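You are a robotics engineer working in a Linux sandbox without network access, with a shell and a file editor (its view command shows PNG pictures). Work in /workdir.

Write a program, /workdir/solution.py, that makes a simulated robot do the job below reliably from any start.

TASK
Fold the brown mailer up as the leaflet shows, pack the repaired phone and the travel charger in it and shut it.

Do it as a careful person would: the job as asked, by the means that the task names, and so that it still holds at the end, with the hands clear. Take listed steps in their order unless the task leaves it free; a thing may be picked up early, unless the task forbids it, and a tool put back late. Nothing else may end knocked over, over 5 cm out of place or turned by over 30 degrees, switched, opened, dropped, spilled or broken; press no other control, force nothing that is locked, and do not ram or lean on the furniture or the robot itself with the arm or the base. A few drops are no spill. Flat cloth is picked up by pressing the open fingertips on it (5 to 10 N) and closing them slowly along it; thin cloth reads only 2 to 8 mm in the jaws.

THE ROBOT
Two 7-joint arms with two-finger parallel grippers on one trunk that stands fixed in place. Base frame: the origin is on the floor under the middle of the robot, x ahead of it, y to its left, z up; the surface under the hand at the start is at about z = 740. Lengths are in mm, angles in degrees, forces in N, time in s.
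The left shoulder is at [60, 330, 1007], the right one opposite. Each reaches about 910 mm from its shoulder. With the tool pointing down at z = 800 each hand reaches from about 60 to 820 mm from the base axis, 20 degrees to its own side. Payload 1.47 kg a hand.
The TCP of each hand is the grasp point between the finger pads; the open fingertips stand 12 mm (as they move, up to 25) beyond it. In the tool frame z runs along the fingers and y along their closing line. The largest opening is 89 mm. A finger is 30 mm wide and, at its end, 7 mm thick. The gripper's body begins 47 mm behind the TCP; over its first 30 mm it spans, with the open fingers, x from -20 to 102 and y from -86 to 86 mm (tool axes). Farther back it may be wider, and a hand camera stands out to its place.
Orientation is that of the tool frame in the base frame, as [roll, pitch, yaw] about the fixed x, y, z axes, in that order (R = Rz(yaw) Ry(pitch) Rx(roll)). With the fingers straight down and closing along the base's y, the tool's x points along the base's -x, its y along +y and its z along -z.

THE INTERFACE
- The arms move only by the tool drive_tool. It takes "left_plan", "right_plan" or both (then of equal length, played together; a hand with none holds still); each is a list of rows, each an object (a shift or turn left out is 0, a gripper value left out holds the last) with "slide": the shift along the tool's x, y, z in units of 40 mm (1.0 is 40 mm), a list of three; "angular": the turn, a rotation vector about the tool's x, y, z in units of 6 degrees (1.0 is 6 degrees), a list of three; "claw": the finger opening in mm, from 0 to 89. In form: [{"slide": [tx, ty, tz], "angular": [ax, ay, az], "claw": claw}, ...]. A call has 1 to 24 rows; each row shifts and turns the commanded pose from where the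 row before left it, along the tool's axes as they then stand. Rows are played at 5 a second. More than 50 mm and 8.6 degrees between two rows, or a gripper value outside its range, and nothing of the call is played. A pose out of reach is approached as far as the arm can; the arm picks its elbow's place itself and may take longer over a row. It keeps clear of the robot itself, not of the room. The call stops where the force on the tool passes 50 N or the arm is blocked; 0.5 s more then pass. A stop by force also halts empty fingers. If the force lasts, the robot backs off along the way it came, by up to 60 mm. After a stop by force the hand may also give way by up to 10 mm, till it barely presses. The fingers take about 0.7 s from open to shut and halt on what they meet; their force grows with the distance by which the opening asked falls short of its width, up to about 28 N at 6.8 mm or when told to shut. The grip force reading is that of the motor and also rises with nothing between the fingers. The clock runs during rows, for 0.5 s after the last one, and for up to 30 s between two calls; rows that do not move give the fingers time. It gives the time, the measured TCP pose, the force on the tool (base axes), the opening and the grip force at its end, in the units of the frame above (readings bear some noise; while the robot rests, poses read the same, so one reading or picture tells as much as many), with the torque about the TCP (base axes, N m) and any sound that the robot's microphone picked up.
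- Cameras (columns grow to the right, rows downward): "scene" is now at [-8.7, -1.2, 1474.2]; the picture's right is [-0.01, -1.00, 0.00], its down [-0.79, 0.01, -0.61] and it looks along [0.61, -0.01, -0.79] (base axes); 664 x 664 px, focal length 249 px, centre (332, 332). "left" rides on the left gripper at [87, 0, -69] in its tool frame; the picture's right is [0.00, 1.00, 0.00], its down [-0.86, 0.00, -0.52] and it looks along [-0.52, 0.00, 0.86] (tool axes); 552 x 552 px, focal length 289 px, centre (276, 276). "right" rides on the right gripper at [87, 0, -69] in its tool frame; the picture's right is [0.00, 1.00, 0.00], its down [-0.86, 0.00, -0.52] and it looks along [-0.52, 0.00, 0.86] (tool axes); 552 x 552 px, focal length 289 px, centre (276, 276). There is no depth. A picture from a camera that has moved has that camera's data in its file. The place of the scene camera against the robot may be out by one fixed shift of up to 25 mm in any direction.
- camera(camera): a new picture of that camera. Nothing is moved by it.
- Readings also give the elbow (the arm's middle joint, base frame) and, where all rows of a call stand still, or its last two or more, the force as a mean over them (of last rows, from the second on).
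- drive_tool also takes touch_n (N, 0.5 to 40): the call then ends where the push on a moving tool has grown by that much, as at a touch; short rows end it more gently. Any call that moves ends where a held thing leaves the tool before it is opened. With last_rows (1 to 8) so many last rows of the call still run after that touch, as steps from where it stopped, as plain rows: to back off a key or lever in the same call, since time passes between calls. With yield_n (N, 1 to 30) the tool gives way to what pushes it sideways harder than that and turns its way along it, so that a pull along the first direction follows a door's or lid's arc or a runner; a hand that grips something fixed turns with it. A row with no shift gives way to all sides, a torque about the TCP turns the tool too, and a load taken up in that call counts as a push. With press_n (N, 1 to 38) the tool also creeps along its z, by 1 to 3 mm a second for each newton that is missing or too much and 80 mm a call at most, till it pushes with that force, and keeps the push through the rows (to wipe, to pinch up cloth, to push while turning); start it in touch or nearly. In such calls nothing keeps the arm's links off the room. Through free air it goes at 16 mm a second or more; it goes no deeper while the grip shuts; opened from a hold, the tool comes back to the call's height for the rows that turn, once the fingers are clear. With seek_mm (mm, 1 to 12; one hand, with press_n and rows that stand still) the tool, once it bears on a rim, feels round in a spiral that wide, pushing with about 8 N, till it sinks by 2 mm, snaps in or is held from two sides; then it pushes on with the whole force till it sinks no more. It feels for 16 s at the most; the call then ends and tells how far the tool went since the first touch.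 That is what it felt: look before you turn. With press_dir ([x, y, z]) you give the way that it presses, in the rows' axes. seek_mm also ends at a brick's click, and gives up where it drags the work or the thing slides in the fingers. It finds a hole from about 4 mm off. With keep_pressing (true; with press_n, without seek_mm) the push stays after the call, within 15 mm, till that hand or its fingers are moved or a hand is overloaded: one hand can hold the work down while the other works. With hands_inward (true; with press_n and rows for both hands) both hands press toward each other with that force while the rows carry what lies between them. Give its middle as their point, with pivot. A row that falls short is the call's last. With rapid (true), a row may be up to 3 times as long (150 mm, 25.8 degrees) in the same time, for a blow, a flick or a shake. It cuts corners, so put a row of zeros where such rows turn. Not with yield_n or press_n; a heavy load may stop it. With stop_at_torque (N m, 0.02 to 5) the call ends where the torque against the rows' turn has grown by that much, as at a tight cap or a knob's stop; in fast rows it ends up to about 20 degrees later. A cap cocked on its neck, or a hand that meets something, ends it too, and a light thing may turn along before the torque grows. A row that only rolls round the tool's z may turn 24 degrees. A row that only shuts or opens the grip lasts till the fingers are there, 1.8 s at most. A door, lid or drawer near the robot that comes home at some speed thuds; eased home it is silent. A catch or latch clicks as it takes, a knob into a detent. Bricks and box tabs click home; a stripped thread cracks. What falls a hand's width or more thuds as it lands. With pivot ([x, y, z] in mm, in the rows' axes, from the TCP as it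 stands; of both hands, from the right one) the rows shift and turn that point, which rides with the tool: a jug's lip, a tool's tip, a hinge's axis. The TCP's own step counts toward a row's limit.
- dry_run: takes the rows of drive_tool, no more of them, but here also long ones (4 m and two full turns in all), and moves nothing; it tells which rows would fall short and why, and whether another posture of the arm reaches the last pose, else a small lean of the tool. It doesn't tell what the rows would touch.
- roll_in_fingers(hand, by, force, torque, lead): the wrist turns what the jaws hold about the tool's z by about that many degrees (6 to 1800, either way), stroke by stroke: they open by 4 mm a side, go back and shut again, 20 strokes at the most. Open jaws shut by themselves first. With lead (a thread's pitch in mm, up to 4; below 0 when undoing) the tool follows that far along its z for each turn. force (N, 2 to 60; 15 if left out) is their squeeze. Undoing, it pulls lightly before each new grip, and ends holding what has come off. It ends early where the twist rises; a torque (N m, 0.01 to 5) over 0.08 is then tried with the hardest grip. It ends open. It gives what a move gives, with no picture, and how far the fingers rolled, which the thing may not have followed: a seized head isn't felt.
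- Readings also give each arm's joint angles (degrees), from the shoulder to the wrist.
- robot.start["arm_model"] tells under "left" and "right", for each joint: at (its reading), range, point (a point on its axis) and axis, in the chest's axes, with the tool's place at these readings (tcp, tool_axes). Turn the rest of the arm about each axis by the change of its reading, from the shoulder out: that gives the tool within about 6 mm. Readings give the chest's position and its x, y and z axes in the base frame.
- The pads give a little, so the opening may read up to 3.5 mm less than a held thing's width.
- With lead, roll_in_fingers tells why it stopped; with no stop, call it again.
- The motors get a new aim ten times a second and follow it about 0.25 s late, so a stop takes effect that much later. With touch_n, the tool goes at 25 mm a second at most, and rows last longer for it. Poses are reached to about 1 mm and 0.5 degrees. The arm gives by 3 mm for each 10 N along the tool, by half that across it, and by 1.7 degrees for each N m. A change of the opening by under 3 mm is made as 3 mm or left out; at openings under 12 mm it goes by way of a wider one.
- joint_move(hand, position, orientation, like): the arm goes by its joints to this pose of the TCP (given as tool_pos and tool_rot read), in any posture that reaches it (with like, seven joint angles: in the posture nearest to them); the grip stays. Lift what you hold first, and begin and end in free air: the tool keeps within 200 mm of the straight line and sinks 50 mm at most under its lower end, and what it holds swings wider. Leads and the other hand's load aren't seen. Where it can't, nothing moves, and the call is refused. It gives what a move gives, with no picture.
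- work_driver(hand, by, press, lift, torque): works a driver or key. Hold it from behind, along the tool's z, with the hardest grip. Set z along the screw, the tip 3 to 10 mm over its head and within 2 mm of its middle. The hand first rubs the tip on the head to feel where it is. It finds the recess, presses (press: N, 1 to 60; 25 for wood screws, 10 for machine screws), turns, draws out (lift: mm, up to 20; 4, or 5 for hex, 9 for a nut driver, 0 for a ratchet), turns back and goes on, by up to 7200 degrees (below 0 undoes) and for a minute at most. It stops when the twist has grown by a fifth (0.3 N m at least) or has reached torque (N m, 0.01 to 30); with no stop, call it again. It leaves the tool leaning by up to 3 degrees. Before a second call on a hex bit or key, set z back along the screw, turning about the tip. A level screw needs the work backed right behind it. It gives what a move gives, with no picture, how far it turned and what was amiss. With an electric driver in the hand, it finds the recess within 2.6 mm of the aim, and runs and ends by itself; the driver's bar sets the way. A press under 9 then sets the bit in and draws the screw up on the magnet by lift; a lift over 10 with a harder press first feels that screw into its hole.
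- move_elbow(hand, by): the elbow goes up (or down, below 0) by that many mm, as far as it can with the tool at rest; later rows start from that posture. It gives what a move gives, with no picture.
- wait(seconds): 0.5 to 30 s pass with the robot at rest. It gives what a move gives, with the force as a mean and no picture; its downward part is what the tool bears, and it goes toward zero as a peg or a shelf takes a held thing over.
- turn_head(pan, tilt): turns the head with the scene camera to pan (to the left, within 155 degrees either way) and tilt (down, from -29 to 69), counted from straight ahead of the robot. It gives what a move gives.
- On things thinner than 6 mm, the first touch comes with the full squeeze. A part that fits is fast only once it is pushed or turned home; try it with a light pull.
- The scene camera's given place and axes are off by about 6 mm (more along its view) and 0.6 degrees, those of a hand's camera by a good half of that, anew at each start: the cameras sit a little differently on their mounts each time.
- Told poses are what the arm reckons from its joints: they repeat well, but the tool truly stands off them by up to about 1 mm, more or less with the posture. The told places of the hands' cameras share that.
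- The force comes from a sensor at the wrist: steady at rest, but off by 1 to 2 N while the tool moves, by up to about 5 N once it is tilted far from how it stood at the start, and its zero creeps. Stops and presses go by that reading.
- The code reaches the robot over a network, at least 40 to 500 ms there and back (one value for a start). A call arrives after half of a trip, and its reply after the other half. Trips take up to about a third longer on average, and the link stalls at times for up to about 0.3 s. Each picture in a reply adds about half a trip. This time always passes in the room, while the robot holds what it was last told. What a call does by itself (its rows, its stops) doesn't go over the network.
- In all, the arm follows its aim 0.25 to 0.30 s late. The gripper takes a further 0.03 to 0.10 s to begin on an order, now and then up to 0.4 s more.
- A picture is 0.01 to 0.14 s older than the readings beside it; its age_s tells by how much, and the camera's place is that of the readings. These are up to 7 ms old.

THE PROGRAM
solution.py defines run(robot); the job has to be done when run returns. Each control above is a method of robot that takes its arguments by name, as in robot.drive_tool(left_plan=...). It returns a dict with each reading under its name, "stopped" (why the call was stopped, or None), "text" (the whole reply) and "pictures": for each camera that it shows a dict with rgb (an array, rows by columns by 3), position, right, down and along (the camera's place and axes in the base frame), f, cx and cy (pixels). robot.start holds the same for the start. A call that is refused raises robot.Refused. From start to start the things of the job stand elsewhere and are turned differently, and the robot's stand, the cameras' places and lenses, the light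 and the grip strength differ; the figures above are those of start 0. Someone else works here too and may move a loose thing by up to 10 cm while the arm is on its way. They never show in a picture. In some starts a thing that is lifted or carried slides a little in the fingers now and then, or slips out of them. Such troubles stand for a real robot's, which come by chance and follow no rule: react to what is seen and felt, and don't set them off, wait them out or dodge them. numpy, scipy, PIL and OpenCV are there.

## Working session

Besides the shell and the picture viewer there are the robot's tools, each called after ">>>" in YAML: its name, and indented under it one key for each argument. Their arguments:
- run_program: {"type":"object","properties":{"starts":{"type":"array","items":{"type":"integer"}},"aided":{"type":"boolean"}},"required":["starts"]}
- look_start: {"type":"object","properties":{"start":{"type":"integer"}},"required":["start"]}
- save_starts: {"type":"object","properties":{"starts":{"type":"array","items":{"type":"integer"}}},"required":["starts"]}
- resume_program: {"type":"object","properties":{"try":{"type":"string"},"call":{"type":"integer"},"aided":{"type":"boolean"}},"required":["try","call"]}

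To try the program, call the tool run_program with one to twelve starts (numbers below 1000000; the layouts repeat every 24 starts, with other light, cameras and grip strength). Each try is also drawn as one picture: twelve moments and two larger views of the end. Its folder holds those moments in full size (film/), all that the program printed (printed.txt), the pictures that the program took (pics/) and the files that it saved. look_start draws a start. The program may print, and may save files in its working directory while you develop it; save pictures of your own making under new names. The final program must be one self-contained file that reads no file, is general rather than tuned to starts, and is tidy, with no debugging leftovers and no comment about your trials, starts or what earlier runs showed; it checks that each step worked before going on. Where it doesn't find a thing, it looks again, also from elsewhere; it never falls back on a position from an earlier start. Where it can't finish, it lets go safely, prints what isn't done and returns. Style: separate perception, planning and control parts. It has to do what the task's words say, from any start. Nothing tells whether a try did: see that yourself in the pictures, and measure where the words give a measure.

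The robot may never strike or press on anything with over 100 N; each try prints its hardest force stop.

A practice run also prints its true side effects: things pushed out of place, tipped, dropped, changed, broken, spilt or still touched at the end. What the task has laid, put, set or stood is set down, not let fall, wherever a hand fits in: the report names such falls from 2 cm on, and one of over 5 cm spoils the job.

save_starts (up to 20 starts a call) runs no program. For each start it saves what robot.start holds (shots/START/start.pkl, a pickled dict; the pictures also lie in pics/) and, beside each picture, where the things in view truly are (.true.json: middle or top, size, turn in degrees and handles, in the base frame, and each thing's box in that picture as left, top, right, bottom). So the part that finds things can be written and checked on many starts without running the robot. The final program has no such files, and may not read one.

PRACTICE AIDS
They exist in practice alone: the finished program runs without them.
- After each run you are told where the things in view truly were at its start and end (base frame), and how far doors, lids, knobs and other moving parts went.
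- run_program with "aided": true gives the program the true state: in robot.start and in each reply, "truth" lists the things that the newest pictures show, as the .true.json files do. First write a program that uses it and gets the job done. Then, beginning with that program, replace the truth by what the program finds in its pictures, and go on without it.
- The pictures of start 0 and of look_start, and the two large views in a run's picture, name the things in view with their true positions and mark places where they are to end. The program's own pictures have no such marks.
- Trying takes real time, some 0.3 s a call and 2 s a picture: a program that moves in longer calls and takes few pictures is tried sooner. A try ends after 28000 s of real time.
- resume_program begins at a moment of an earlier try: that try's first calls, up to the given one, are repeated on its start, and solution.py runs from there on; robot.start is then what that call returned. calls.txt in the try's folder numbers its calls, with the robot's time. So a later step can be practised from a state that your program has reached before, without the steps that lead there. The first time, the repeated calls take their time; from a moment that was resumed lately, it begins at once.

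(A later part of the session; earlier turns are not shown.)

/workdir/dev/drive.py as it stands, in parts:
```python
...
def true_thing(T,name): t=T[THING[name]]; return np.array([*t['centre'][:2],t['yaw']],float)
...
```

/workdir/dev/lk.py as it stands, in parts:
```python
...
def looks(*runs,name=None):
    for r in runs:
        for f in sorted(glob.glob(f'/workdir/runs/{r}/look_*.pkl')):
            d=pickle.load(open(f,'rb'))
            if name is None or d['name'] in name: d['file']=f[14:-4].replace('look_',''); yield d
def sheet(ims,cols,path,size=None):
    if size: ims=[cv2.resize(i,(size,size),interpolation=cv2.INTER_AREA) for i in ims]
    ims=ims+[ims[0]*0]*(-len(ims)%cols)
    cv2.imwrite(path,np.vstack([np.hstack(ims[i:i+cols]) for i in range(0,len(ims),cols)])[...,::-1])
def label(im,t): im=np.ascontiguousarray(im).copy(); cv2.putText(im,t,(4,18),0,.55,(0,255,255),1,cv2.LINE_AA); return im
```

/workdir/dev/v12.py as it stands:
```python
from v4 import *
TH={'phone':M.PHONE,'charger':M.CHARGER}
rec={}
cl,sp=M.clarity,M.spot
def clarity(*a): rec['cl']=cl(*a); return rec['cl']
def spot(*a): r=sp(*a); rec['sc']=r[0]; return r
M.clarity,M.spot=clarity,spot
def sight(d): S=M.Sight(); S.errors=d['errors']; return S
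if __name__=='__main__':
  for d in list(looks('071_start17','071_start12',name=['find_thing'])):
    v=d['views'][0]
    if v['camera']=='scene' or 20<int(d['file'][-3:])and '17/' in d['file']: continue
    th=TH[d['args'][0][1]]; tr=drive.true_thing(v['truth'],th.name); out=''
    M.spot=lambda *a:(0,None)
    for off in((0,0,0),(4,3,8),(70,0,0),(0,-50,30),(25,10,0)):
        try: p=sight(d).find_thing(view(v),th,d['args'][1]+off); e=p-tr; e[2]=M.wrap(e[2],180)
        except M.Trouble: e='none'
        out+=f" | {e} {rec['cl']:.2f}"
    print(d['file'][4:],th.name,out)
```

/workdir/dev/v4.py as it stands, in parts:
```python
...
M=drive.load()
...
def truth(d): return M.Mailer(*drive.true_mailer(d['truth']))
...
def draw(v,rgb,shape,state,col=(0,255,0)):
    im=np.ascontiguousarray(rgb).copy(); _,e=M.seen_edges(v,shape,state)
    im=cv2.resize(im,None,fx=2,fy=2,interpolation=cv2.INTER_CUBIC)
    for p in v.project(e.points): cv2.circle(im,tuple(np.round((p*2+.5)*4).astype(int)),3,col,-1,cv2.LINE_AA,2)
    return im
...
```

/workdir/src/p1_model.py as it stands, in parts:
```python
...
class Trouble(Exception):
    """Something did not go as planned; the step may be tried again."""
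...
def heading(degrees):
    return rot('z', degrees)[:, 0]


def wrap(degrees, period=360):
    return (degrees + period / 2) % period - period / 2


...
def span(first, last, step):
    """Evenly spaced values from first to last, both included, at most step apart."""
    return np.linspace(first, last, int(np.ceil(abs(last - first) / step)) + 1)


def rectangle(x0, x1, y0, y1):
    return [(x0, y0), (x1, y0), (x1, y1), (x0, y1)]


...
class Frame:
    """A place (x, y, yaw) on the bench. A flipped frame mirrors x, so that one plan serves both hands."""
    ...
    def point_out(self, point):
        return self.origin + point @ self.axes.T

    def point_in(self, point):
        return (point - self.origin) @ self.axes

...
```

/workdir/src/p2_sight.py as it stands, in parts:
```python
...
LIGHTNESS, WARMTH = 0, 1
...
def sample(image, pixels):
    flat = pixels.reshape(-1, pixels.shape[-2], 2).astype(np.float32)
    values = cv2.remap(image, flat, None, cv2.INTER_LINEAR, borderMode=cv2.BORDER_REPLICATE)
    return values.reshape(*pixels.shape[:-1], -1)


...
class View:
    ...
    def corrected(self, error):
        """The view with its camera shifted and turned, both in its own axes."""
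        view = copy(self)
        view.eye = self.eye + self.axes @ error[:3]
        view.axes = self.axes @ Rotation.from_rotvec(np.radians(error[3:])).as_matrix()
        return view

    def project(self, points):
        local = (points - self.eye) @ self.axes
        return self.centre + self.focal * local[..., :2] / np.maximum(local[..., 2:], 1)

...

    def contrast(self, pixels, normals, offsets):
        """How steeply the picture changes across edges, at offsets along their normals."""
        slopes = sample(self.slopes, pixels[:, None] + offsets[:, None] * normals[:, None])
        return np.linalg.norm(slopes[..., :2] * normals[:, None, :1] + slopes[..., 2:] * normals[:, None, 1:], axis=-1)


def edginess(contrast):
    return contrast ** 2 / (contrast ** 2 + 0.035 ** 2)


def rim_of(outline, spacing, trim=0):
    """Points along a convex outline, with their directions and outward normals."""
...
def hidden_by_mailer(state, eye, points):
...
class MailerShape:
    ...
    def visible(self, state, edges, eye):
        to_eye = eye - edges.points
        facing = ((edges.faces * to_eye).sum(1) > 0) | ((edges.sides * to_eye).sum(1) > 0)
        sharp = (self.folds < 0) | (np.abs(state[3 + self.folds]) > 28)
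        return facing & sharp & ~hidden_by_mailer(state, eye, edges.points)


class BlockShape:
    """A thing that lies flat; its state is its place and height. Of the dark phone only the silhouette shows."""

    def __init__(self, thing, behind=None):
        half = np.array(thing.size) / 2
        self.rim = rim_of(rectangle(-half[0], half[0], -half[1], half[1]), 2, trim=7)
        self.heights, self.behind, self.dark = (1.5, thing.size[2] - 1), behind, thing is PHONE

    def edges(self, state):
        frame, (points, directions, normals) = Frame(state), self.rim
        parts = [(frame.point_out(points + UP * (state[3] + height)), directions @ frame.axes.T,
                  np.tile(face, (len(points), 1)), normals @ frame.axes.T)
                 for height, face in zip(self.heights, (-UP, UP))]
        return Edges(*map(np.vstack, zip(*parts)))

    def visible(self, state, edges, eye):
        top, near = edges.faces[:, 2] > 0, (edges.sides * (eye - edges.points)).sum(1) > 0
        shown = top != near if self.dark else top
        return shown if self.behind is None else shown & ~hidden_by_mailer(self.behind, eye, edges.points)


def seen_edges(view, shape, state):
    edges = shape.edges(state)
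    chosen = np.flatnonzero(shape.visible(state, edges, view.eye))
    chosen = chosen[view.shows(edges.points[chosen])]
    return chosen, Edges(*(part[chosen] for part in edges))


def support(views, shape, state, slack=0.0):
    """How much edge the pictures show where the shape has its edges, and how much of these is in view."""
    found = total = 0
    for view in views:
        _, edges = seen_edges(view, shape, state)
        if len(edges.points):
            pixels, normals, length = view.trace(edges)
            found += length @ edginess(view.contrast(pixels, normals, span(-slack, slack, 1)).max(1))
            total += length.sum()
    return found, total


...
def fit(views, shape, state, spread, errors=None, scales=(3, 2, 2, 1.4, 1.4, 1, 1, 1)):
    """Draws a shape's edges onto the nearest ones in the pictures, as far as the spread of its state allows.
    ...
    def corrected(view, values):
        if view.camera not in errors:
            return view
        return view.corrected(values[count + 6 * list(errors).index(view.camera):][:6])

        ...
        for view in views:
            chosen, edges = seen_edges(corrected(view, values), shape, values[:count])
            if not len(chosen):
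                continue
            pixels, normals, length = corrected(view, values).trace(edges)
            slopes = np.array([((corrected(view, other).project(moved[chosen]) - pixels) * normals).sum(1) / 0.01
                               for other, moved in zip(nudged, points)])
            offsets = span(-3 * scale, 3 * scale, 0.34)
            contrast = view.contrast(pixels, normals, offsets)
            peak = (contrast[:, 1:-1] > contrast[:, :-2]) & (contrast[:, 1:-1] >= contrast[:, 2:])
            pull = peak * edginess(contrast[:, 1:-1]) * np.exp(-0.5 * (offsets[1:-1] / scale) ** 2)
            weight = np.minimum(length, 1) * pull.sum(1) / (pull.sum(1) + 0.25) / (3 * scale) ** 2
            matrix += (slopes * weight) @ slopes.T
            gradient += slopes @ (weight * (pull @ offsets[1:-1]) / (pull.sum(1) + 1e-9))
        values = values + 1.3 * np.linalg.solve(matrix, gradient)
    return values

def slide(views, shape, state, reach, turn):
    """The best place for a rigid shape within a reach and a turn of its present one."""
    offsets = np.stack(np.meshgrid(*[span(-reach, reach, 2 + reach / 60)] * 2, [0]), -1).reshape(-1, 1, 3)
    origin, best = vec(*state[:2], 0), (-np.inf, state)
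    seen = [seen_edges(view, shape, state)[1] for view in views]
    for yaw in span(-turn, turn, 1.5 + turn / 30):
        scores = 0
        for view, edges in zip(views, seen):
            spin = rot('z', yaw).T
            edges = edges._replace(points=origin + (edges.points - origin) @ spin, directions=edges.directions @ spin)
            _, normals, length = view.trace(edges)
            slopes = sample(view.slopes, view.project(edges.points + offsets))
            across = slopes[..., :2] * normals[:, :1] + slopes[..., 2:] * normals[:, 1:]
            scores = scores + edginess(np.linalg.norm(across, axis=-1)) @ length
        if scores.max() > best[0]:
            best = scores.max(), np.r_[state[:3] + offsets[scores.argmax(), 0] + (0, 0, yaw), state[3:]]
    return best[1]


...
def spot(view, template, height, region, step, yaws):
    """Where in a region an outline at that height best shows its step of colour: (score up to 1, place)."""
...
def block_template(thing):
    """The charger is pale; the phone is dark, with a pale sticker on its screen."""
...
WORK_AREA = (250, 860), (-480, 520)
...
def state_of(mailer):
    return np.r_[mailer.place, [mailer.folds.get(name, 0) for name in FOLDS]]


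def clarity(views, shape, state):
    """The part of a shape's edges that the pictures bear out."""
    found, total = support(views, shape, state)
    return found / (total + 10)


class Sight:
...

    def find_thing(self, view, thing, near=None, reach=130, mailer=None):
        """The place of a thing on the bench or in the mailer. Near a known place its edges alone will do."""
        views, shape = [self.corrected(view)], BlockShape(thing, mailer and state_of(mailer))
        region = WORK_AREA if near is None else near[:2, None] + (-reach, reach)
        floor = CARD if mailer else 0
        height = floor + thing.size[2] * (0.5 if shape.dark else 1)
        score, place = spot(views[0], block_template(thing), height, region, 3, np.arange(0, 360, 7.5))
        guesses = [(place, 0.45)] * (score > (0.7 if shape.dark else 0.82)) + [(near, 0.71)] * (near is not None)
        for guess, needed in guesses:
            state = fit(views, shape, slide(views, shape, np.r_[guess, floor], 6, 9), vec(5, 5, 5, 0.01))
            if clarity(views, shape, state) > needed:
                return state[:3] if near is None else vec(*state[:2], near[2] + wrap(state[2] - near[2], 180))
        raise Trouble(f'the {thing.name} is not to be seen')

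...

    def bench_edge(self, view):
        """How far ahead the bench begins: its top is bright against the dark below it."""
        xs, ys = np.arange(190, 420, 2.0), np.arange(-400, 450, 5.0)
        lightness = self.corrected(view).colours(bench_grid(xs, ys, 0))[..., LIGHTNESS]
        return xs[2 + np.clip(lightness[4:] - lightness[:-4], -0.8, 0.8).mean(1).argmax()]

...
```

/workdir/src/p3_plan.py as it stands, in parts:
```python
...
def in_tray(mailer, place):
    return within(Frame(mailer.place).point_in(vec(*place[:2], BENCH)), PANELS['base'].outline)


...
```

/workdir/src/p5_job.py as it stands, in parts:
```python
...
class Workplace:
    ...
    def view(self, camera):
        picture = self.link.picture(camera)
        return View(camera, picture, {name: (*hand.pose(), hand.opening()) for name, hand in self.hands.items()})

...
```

View /workdir/dev/a.png

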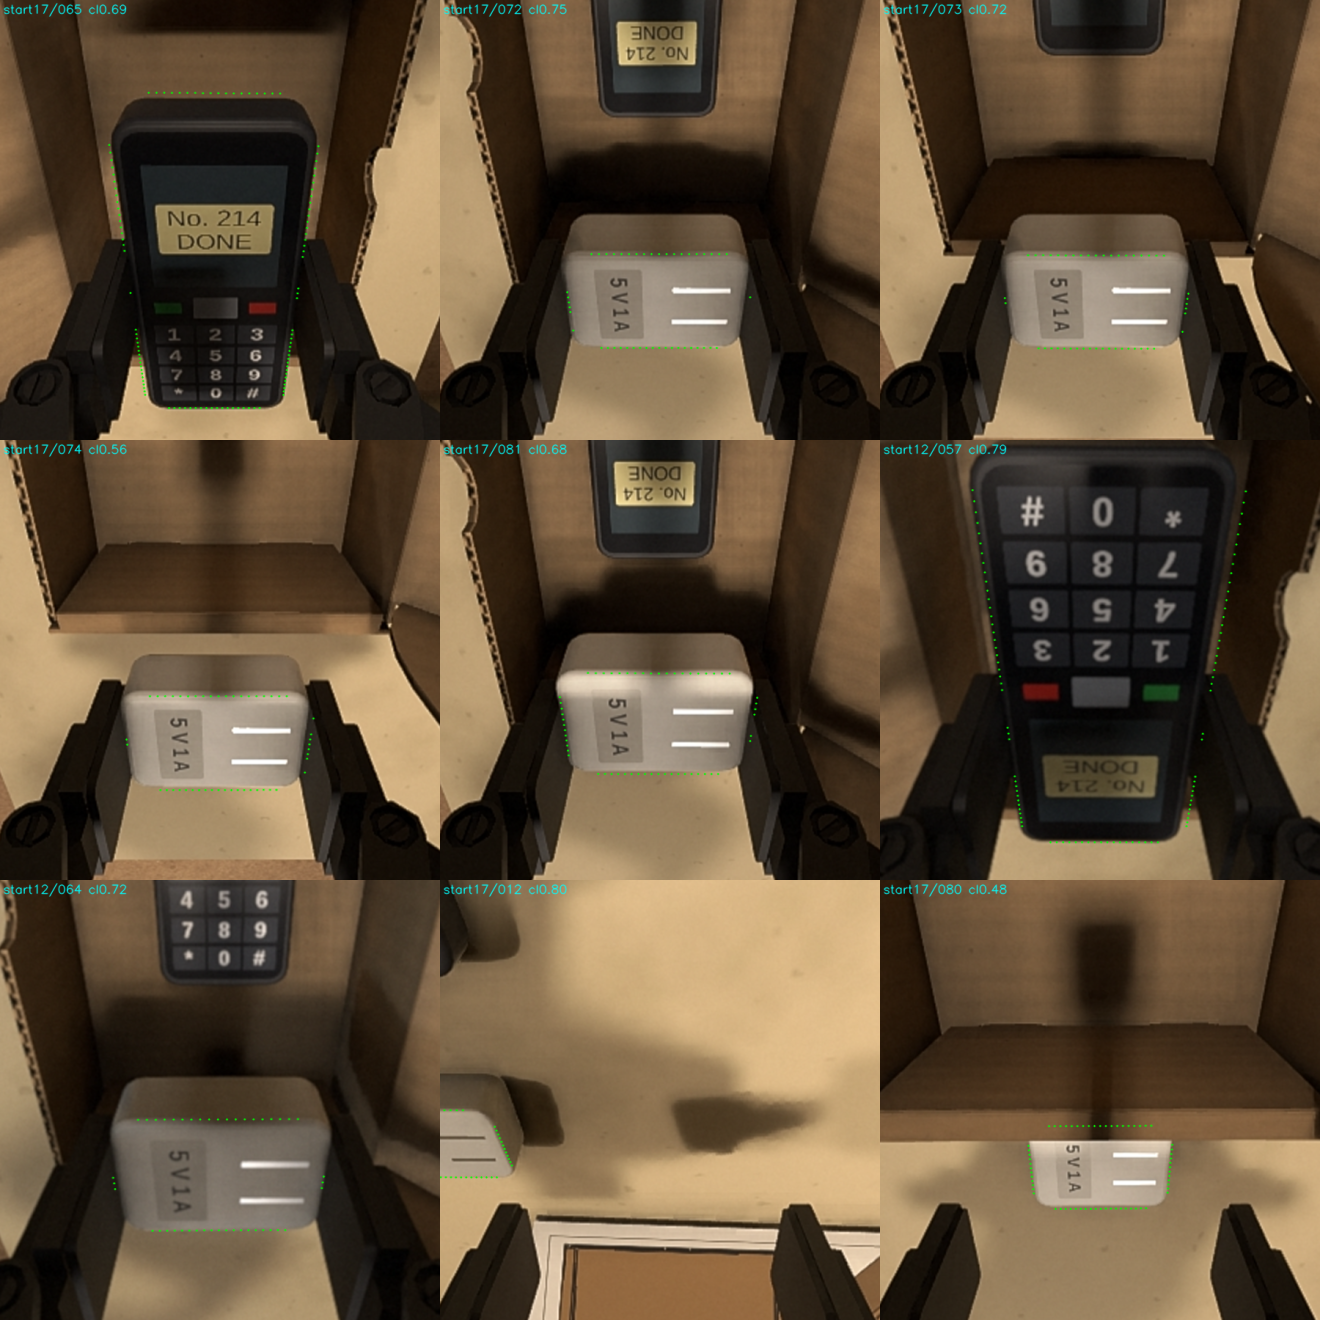

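```bash
cd /workdir/dev; cat > v14.py <<'E'
from v12 import *
for d in looks('072_start17','072_start12',name=['held_thing']):
    v=d['views'][0]; th=TH[d['args'][0][1]]; tr=drive.true_thing(v['truth'],th.name); z=v['truth'][drive.THING[th.name]]['centre'][2]-740-th.size[2]/2
    V=sight(d).corrected(view(v)); along=M.heading(tr[2]+90-90*th.held_across); along*=np.sign(along@(V.eye-np.r_[tr[:2],0]))
    for dark in ((False,True) if th is M.CHARGER else (True,)):
        sh=M.BlockShape(th); sh.dark=dark
        S=[M.support([V],sh,np.r_[tr+along*s,z],slack=4) for s in range(-30,31,3)]
        print(d['file'][4:],th.name[:2],int(dark),' '.join(f'{f-.4*t:4.0f}' for f,t in S)); print(' '*16,' '.join(f'{100*f/t:4.0f}' for f,t in S))
E
python v14.py
```

```text
start17/065 ph 1   30   14   21   63   54   49   80   84  106  123  127   85   86   84  104  123   96   94   94   91   86
                   58   48   52   75   69   66   81   82   92   99   99   79   78   76   83   90   78   76   75   73   70
start17/072 ch 0   -7   -6   -2  -19  -11   -1    2   -9   -7   48   52   51   -6    6   55   54   30   44   37   45   49
                   34   34   39   22   30   39   42   31   33   86   91   88   35   45   84   82   63   71   65   69   71
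start17/072 ch 1   -8   -7  -11   -3   12   14   13  -15  -15   21   53   56   29   38   30   30   14   52   57   45   38
                   32   34   29   38   52   54   53   25   25   62   95   95   67   74   65   64   51   78   80   71   65
start17/073 ch 0   -3   -2    1   -6  -12    6    6    6   -4   40   55   59   -7    8   54   55    9   25   24   45   39
                   38   38   41   35   29   46   45   45   36   76   93   93   34   46   83   82   47   57   56   69   64
start17/073 ch 1   -5   -2   -7   -2   17   21   20  -12  -15   15   55   60   14   30   27   34   30   47   47   41   -6
                   35   38   33   38   56   60   59   29   26   54   96   96   53   65   62   67   64   75   73   68   36
start17/074 ch 0  -10   -6   -2   -3  -16    3    4    3   -5   20   57   58   -4    5   53   47   34   40   44   39  -14
                   31   35   38   37   25   43   43   43   36   58   93   93   36   44   81   76   64   68   69   65   31
start17/074 ch 1   -8   -5  -12   -3   10   19   20  -15  -16    0   54   54   39   49   30   47   15    5   12    7  -18
                   33   36   29   37   50   59   60   25   25   40   92   92   74   82   64   77   51   43   48   45   28
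start17/081 ch 0   -4    3    4   -9  -13    8   10    8    8   25   70   72    2   17   65   52   23   40   53   60   54
                   36   43   44   32   28   47   48   47   47   60   95   94   41   52   85   75   55   66   73   77   72
start17/081 ch 1    1    4    1    2    2   24   26   -1  -13   -4   68   71   27   36   41   48   33   48   55   60   53
                   41   44   41   41   42   63   63   39   29   37   96   96   60   67   70   73   63   72   76   79   73
start12/057 ph 1   45   50   76   84   69   73   95  103  108  161  163  142  151  144  140  114  144  149  139  134  135
                   61   62   73   75   68   69   77   78   79   97   96   87   88   85   81   72   79   79   84   80   79
start12/064 ch 0   -6   -1    1  -14   -5    5    7  -12  -15   54   57   19   -3   35   58   31   15   33   26   40   46
                   36   39   41   29   36   44   45   31   28   85   89   55   38   64   81   61   50   59   54   62   64
start12/064 ch 1   -7   -2  -11   -9   18   24   19  -13  -15   21   58   48   14   28   21   20    9   39   63   63   41
                   34   38   31   33   55   61   56   30   27   58   93   80   52   61   55   54   46   64   77   76   63
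```

```bash
cd /workdir/dev; cat > v13.py <<'E'
from v12 import *
ims=[]
for d in looks('072_start17','072_start12',name=['find_thing']):
    v=d['views'][0]; th=TH[d['args'][0][1]]
    if v['camera']=='scene' or th is not M.PHONE or d['result'] is None: continue
    tr=drive.true_thing(v['truth'],th.name); V=sight(d).corrected(view(v)); z=v['truth'][drive.THING[th.name]]['centre'][2]-748
    sh=M.BlockShape(th); im=draw(V,v['picture']['rgb'],sh,np.r_[tr,z]); _,e=M.seen_edges(V,sh,np.r_[d['result'],z])
    for p in V.project(e.points): cv2.circle(im,tuple(np.round((p*2+.5)*4).astype(int)),3,(255,0,0),-1,cv2.LINE_AA,2)
    c=(V.project(np.r_[tr[:2],748])*2).astype(int); r=int(80*2*V.focal/np.linalg.norm(V.eye-np.r_[tr[:2],748])); im=np.pad(im,((400,400),(400,400),(0,0)))[c[1]+400-r:c[1]+400+r,c[0]+400-r:c[0]+400+r]
    er=M.Frame(tr).point_in(np.r_[d['result'][:2],740])[:2]
    ims.append(label(cv2.resize((255*(im/255)**.6).astype(np.uint8),(400,400),interpolation=cv2.INTER_CUBIC),d['file'][4:]+f' {er}'))
sheet(ims[:12],4,'a.png')
E
python v13.py
```

```text
(no output)
```

View /workdir/dev/a.png

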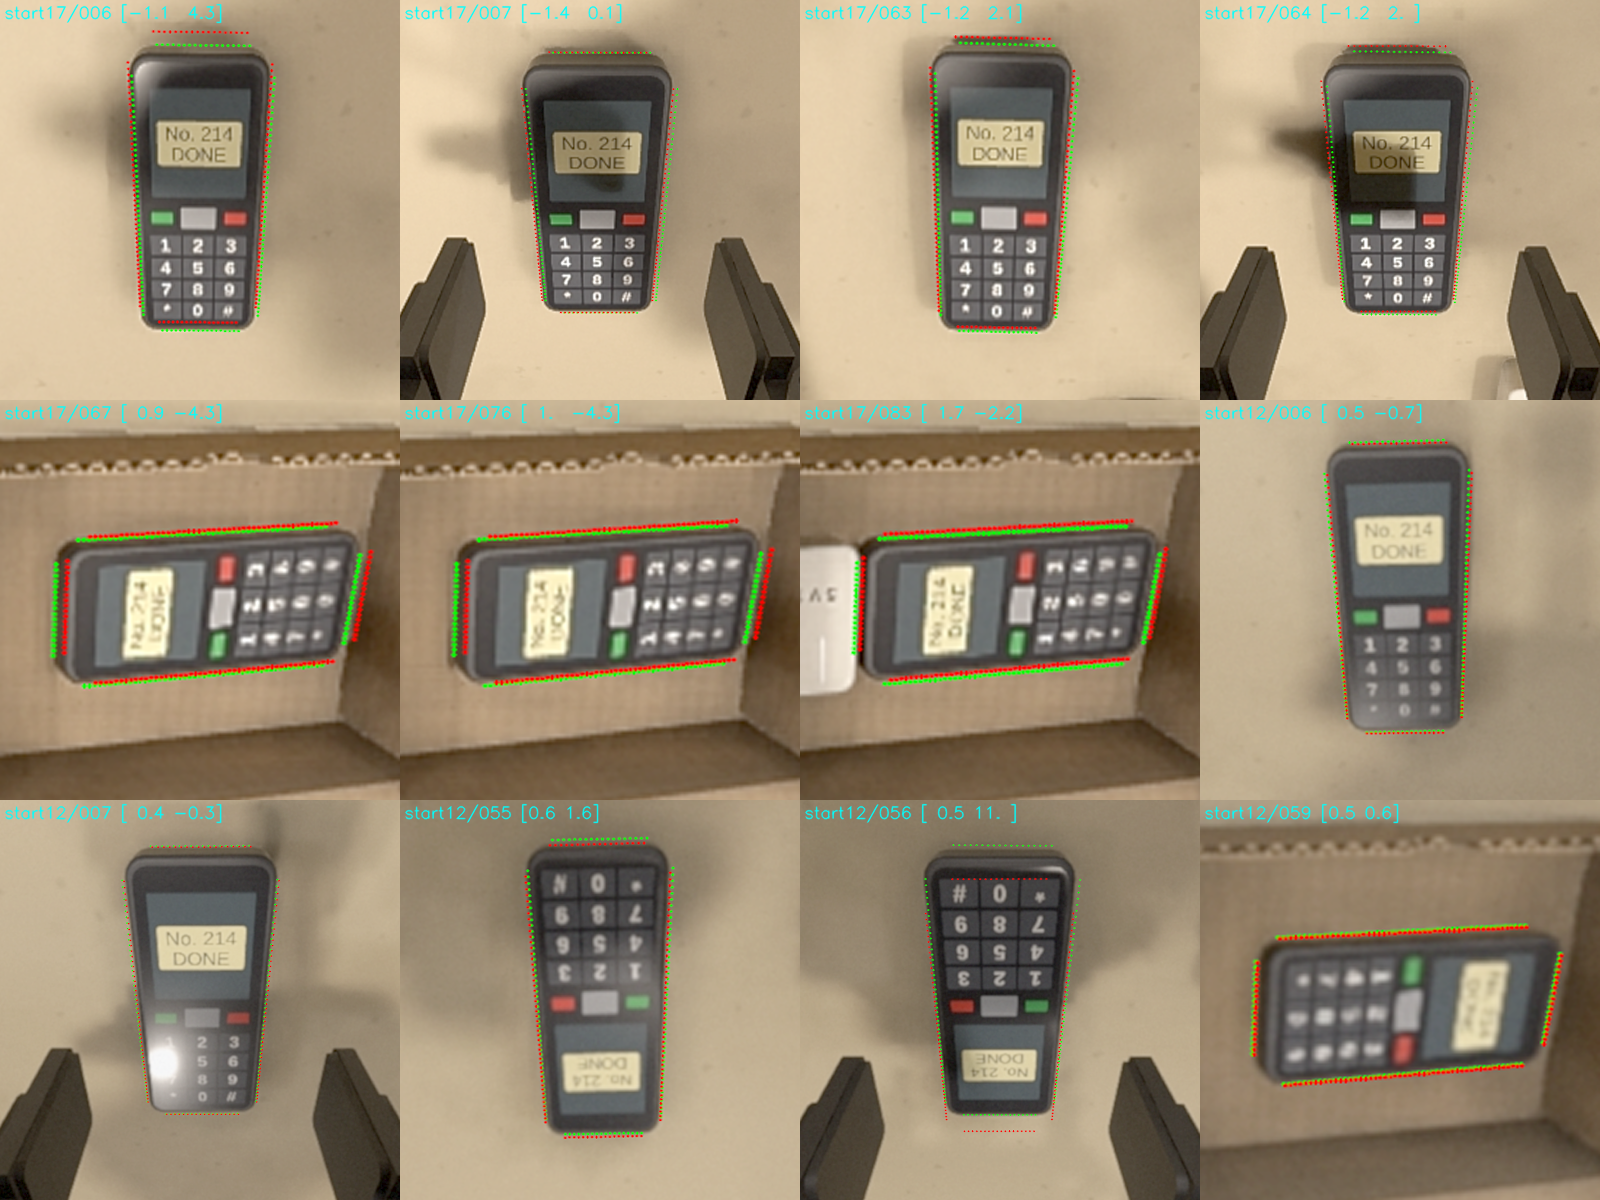

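```bash
cd /workdir; python - <<'E'
p='src/p2_sight.py'; s=open(p).read()
def rep(a,b,n=1):
    global s
    assert s.count(a)==n,(a,s.count(a)); s=s.replace(a,b)
rep('''    def contrast(self, pixels, normals, offsets):
        """How steeply the picture changes across edges, at offsets along their normals."""
        slopes = sample(self.slopes, pixels[:, None] + offsets[:, None] * normals[:, None])
        return np.linalg.norm(slopes[..., :2] * normals[:, None, :1] + slopes[..., 2:] * normals[:, None, 1:], axis=-1)
''','''    def across(self, pixels, normals):
        """How steeply the colours change at pixels, along their normals."""
        slopes = sample(self.slopes, pixels)
        return slopes[..., :2] * normals[..., :1] + slopes[..., 2:] * normals[..., 1:]

    def profiles(self, pixels, normals, offsets):
        return self.across(pixels[:, None] + offsets[:, None] * normals[:, None], normals[:, None])
''')
rep('''        return facing & sharp & ~hidden_by_mailer(state, eye, edges.points)

''','''        return facing & sharp & ~hidden_by_mailer(state, eye, edges.points)

    def contrast(self, across):
        return np.linalg.norm(across, axis=-1)

''')
a=s.index("class BlockShape"); b=s.index("    def edges(self, state):\n        frame, (points")
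s=s[:a]+'''class BlockShape:
    """A thing that lies flat, partly hidden by the mailer; its state is its place and height.

    The phone is known by its dark silhouette, the charger by its top and, where it hangs free, by its foot too.
    """

    def __init__(self, thing, mailer, hanging=False):
        half = np.array(thing.size) / 2 - INSET[thing.name]
        self.rim = rim_of(rectangle(-half[0], half[0], -half[1], half[1]), 2, trim=7)
        self.heights, self.mailer = (1.5, thing.size[2] - 1), state_of(mailer)
        self.dark, self.hanging = thing is PHONE, hanging

'''+s[b:]
rep('''        shown = top != near if self.dark else top
        return shown if self.behind is None else shown & ~hidden_by_mailer(self.behind, eye, edges.points)
''','''        shown = top != near if self.dark else top | (near & self.hanging)
        return shown & ~hidden_by_mailer(self.mailer, eye, edges.points)

    def contrast(self, across):
        return GAIN * np.maximum(-across[..., LIGHTNESS], 0) if self.dark else np.linalg.norm(across, axis=-1)
''')
rep("class BlockShape:","INSET={'phone':0.8,'charger':0}; GAIN=0.4\nclass BlockShape:")
rep("edginess(view.contrast(pixels, normals, span(-slack, slack, 1)).max(1))","edginess(shape.contrast(view.profiles(pixels, normals, span(-slack, slack, 1))).max(1))")
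rep("contrast = view.contrast(pixels, normals, offsets)","contrast = shape.contrast(view.profiles(pixels, normals, offsets))")
rep('''            slopes = sample(view.slopes, view.project(edges.points + offsets))
            across = slopes[..., :2] * normals[:, :1] + slopes[..., 2:] * normals[:, 1:]
            scores = scores + edginess(np.linalg.norm(across, axis=-1)) @ length
''','''            across = view.across(view.project(edges.points + offsets), normals)
            scores = scores + edginess(shape.contrast(across)) @ length
''')
rep('''def clarity(views, shape, state):
    """The part of a shape's edges that the pictures bear out."""
    found, total = support(views, shape, state)''','''def clarity(views, shape, state, slack=0.0):
    """The part of a shape's edges that the pictures bear out."""
    found, total = support(views, shape, state, slack)''')
a=s.index("    def find_thing("); b=s.index("    def bench_edge(")
s=s[:a]+'''    def find_thing(self, view, thing, mailer, near=None):
        """The place of a thing on the bench or in the mailer. Near a known place its edges alone will do."""
        views, shape = [self.corrected(view)], BlockShape(thing, mailer)
        region = WORK_AREA if near is None else near[:2, None] + (-130, 130)
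        height = thing.size[2] * (0.5 if shape.dark else 1)
        score, place = spot(views[0], block_template(thing), height, region, 3, np.arange(0, 360, 7.5))
        guesses = [(place, 0.45)] * (score > (0.7 if shape.dark else 0.82)) + [(near, 0.71)] * (near is not None)
        for guess, needed in guesses:
            state = slide(views, shape, np.r_[guess, CARD * in_tray(mailer, guess)], 8, 9)
            state = fit(views, shape, state, vec(5, 5, 5, 0.01))
            if clarity(views, shape, state) > needed:
                return state[:3] if near is None else vec(*state[:2], near[2] + wrap(state[2] - near[2], 180))
        raise Trouble(f'the {thing.name} is not to be seen')

    def held_thing(self, view, thing, mailer, place, height):
        """Where a thing that should hang at a place and height really is; that place if the view does not tell."""
        views, shape = [self.corrected(view)], BlockShape(thing, mailer, hanging=True)
        along, reach = heading(place[2] + 90 - 90 * thing.held_across), thing.size[1 - thing.held_across] / 3
        guesses = [np.r_[place + along * shift, height - sag] for shift in span(-reach, reach, 2) for sag in (0, 3, 6)]
        state = max(guesses, key=lambda guess: clarity(views, shape, guess, slack=3))
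        state = fit(views, shape, state, vec(4, 4, 2, 3), scales=(4, 3, 2, 2, 1.4))
        return state[:3] if clarity(views, shape, state, slack=1) > 0.7 else place

'''+s[b:]
open(p,'w').write(s)
E
cd dev; cat > v15.py <<'E'
from v12 import *
import sys
def clarity(*a,**k): rec['cl']=cl(*a,**k); return rec['cl']
M.clarity=clarity
def mailer_of(d):
    for a in [*d['args'],*d['kw'].values()]:
        if isinstance(a,tuple) and a[0]=='Mailer': return M.Mailer(a[1],a[2])
    return truth(d['views'][0])
def test(D,show=False):
    E=[]
    for d in D:
        v=d['views'][0]; th=TH[d['args'][0][1]]; tr=drive.true_thing(v['truth'],th.name); m=mailer_of(d); arrs=[a for a in d['args'] if isinstance(a,np.ndarray)]; rec['sc']=np.nan
        try:
            if d['name']=='find_thing': p=sight(d).find_thing(view(v),th,m,*arrs)
            else: p=sight(d).held_thing(view(v),th,m,np.r_[tr[:2],arrs[0][2]]+np.r_[0,np.random.uniform(-8,8),0],80)
            e=np.r_[M.Frame(tr).point_in(np.r_[p[:2],740])[:2],M.wrap(p[2]-tr[2],180)]
        except M.Trouble: e=np.full(3,np.nan)
        E.append(e)
        if show: print(d['file'][4:],d['name'][:4],v['camera'][0],th.name[:2],e,f"sc{rec['sc']:.2f} cl{rec['cl']:.2f}")
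    return np.array(E)
if __name__=='__main__':
    D=list(looks('072_start17','072_start12','071_start12',name=['find_thing','held_thing']))
    P=[d for d in D if d['args'][0][1]=='phone' and d['views'][0]['camera']!='scene']
    for M.INSET['phone'],M.GAIN in ((0.8,.4),(0.4,.4),(1.3,.4),(.8,.25),(.8,.7)):
        E=test(P); print(M.INSET,M.GAIN,np.sqrt(np.nanmean(E**2,0)).round(2),np.nanmax(abs(E),0),np.isnan(E[:,0]).sum())
    M.INSET['phone'],M.GAIN=.8,.4
    test([d for d in D if d['views'][0]['camera']!='scene' or int(d['file'][-3:])<10],True)
E
python v15.py
```

```text
{'phone': 0.8, 'charger': 0} 0.4 [1.1 2.9 0.5] [1.8 7.  1.4] 0
{'phone': 0.4, 'charger': 0} 0.4 [0.9 2.6 0.3] [1.7 7.5 0.6] 0
{'phone': 1.3, 'charger': 0} 0.4 [1.4 3.5 0.8] [2.5 7.7 1.9] 0
{'phone': 0.8, 'charger': 0} 0.25 [1.  3.  0.5] [1.8 7.6 1.4] 0
{'phone': 0.8, 'charger': 0} 0.7 [1.  1.8 0.6] [1.8 6.5 1.4] 0
start17/004 find s ph [-0.8  1.3  0.3] sc0.93 cl0.77
start17/005 find s ch [ 2.5  2.9 -0. ] sc0.99 cl0.62
start17/006 find r ph [-1.4 -1.3 -0.2] sc0.93 cl0.79
start17/007 find r ph [-1.4  0.6 -0.2] sc0.94 cl0.81
start17/008 find s ph [-1.6  1.7  0.7] sc0.94 cl0.77
start17/009 find s ch [ 2.4  2.9 -0. ] sc0.99 cl0.62
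start17/011 find r ch [-0.3  0.6 -0.1] sc0.98 cl0.83
start17/012 find r ch [nan nan nan] sc0.61 cl0.26
start17/016 find r ch [-0.2  0.1 -0.1] sc0.99 cl0.83
start17/017 find r ch [ 0.   0.2 -0.8] sc0.52 cl0.73
start17/063 find r ph [-1.8 -1.   0.7] sc0.94 cl0.74
start17/064 find r ph [-1.1  2.7  0.4] sc0.92 cl0.71
start17/065 held r ph [ 0.3 -0.7  0.4] scnan cl0.76
start17/067 find r ph [1.  1.3 0.3] sc0.76 cl0.81
start17/068 find r ch [nan nan nan] sc0.59 cl0.51
start17/070 find r ch [-0.9 -0.  -0.1] sc1.00 cl0.84
start17/071 find r ch [-1.1 -0.2 -0.6] sc1.00 cl0.85
start17/072 held r ch [-0.8 -0.7 -0.2] scnan cl0.87
start17/073 held r ch [-1.6 -1.   0.1] scnan cl0.89
start17/074 held r ch [-0.5 -1.4  0. ] scnan cl0.88
start17/076 find r ph [1.1 1.6 0.4] sc0.75 cl0.81
start17/077 find r ch [0.2 0.2 0.2] sc1.00 cl0.82
start17/079 find r ch [-0.3 -0.  -0.2] sc1.00 cl0.85
start17/080 find r ch [-1.5 -0.   0. ] sc1.00 cl0.80
start17/081 held r ch [-0.5 -0.7  0.2] scnan cl0.91
start17/083 find r ph [1.8 0.7 0.3] sc0.78 cl0.77
start17/084 find r ch [ 0.7 -0.9  0.3] sc0.91 cl0.83
start12/004 find s ph [ 2.6  1.5 -0.4] sc0.89 cl0.78
start12/005 find s ch [0.6 1.8 1.2] sc0.97 cl0.62
start12/006 find r ph [ 0.9 -0.2 -1.2] sc0.88 cl0.75
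start12/007 find r ph [ 0.4  0.3 -0.1] sc0.76 cl0.80
start12/008 find s ph [2.2 1.  0. ] sc0.90 cl0.79
start12/009 find s ch [0.6 1.9 1.2] sc0.97 cl0.62
start12/011 find r ch [ 0.9  0.1 -0.4] sc1.00 cl0.86
start12/012 find r ch [ 0.8  0.1 -0.1] sc0.98 cl0.85
start12/055 find r ph [0.6 0.9 0.4] sc0.92 cl0.84
start12/056 find r ph [0.6 7.  0.3] sc0.95 cl0.74
start12/057 held r ph [ 1.2  6.7 -0.1] scnan cl0.72
start12/059 find r ph [ 0.4  0.2 -0.1] sc0.78 cl0.80
start12/060 find r ch [nan nan nan] sc0.60 cl0.45
start12/062 find r ch [ 1.3 -0.1  0.1] sc1.00 cl0.86
start12/063 find r ch [ 0.9 -0.   0.2] sc0.99 cl0.87
start12/064 held r ch [-0.1  0.6 -0.2] scnan cl0.84
start12/066 find r ph [ 0.4  6.7 -0.2] sc0.79 cl0.69
start12/067 find r ch [ 1.8  2.6 -2.6] sc0.76 cl0.72
start12/004 find s ph [ 2.1  1.  -0.4] sc0.90 cl0.78
start12/005 find s ch [0.9 1.4 1.2] sc0.97 cl0.62
start12/006 find r ph [ 1.3 -0.3 -1.4] sc0.88 cl0.75
start12/007 find r ph [ 0.7  0.2 -0.1] sc0.75 cl0.75
start12/008 find s ph [ 2.3  1.6 -0.2] sc0.85 cl0.78
start12/009 find s ch [0.9 1.3 1.2] sc0.97 cl0.62
start12/011 find r ph [ 1.1 -0.3 -0.7] sc0.91 cl0.75
start12/012 find r ph [ 0.6 -0.   0.2] sc0.76 cl0.79
start12/016 find r ch [ 1.2  0.5 -0.3] sc1.00 cl0.86
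start12/017 find r ch [ 0.8  0.5 -0.3] sc0.98 cl0.85
```

```bash
cd /workdir/dev; cat > v13.py <<'E'
from v12 import *
ims=[]
L=[d for d in looks('072_start17','072_start12','069_start3','070_start3','064_start12') if d['views'][0]['camera']!='scene' and d['args'] and isinstance(d['args'][0],tuple) and d['args'][0][1] is not None and isinstance(d['args'][0][1],str) and d['args'][0][1]=='phone']
for d in L:
    v=d['views'][0]; th=M.PHONE
    tr=drive.true_thing(v['truth'],th.name); V=view(v)
    if 'errors' in d: V=sight(d).corrected(V)
    z=v['truth'][drive.THING[th.name]]['centre'][2]+8-740
    X,Y=np.meshgrid(np.arange(-35,35,.333),np.arange(70,-70,-.333)); P=M.Frame(tr).point_out(np.dstack([X,Y,X*0+z]))
    im=M.sample(np.asarray(v['picture']['rgb']),V.project(P)); im=(255*(im/255)**.6).astype(np.uint8).copy()
    for y in(-57,57,18,35): cv2.line(im,(0,int((70-y)*3)),(25,int((70-y)*3)),(255,0,0)); cv2.line(im,(185,int((70-y)*3)),(210,int((70-y)*3)),(255,0,0))
    ims.append(label(im,d['file'][9:]))
print(len(ims)); sheet(ims[:16],8,'a.png')
E
python v13.py
```

```text
21
```

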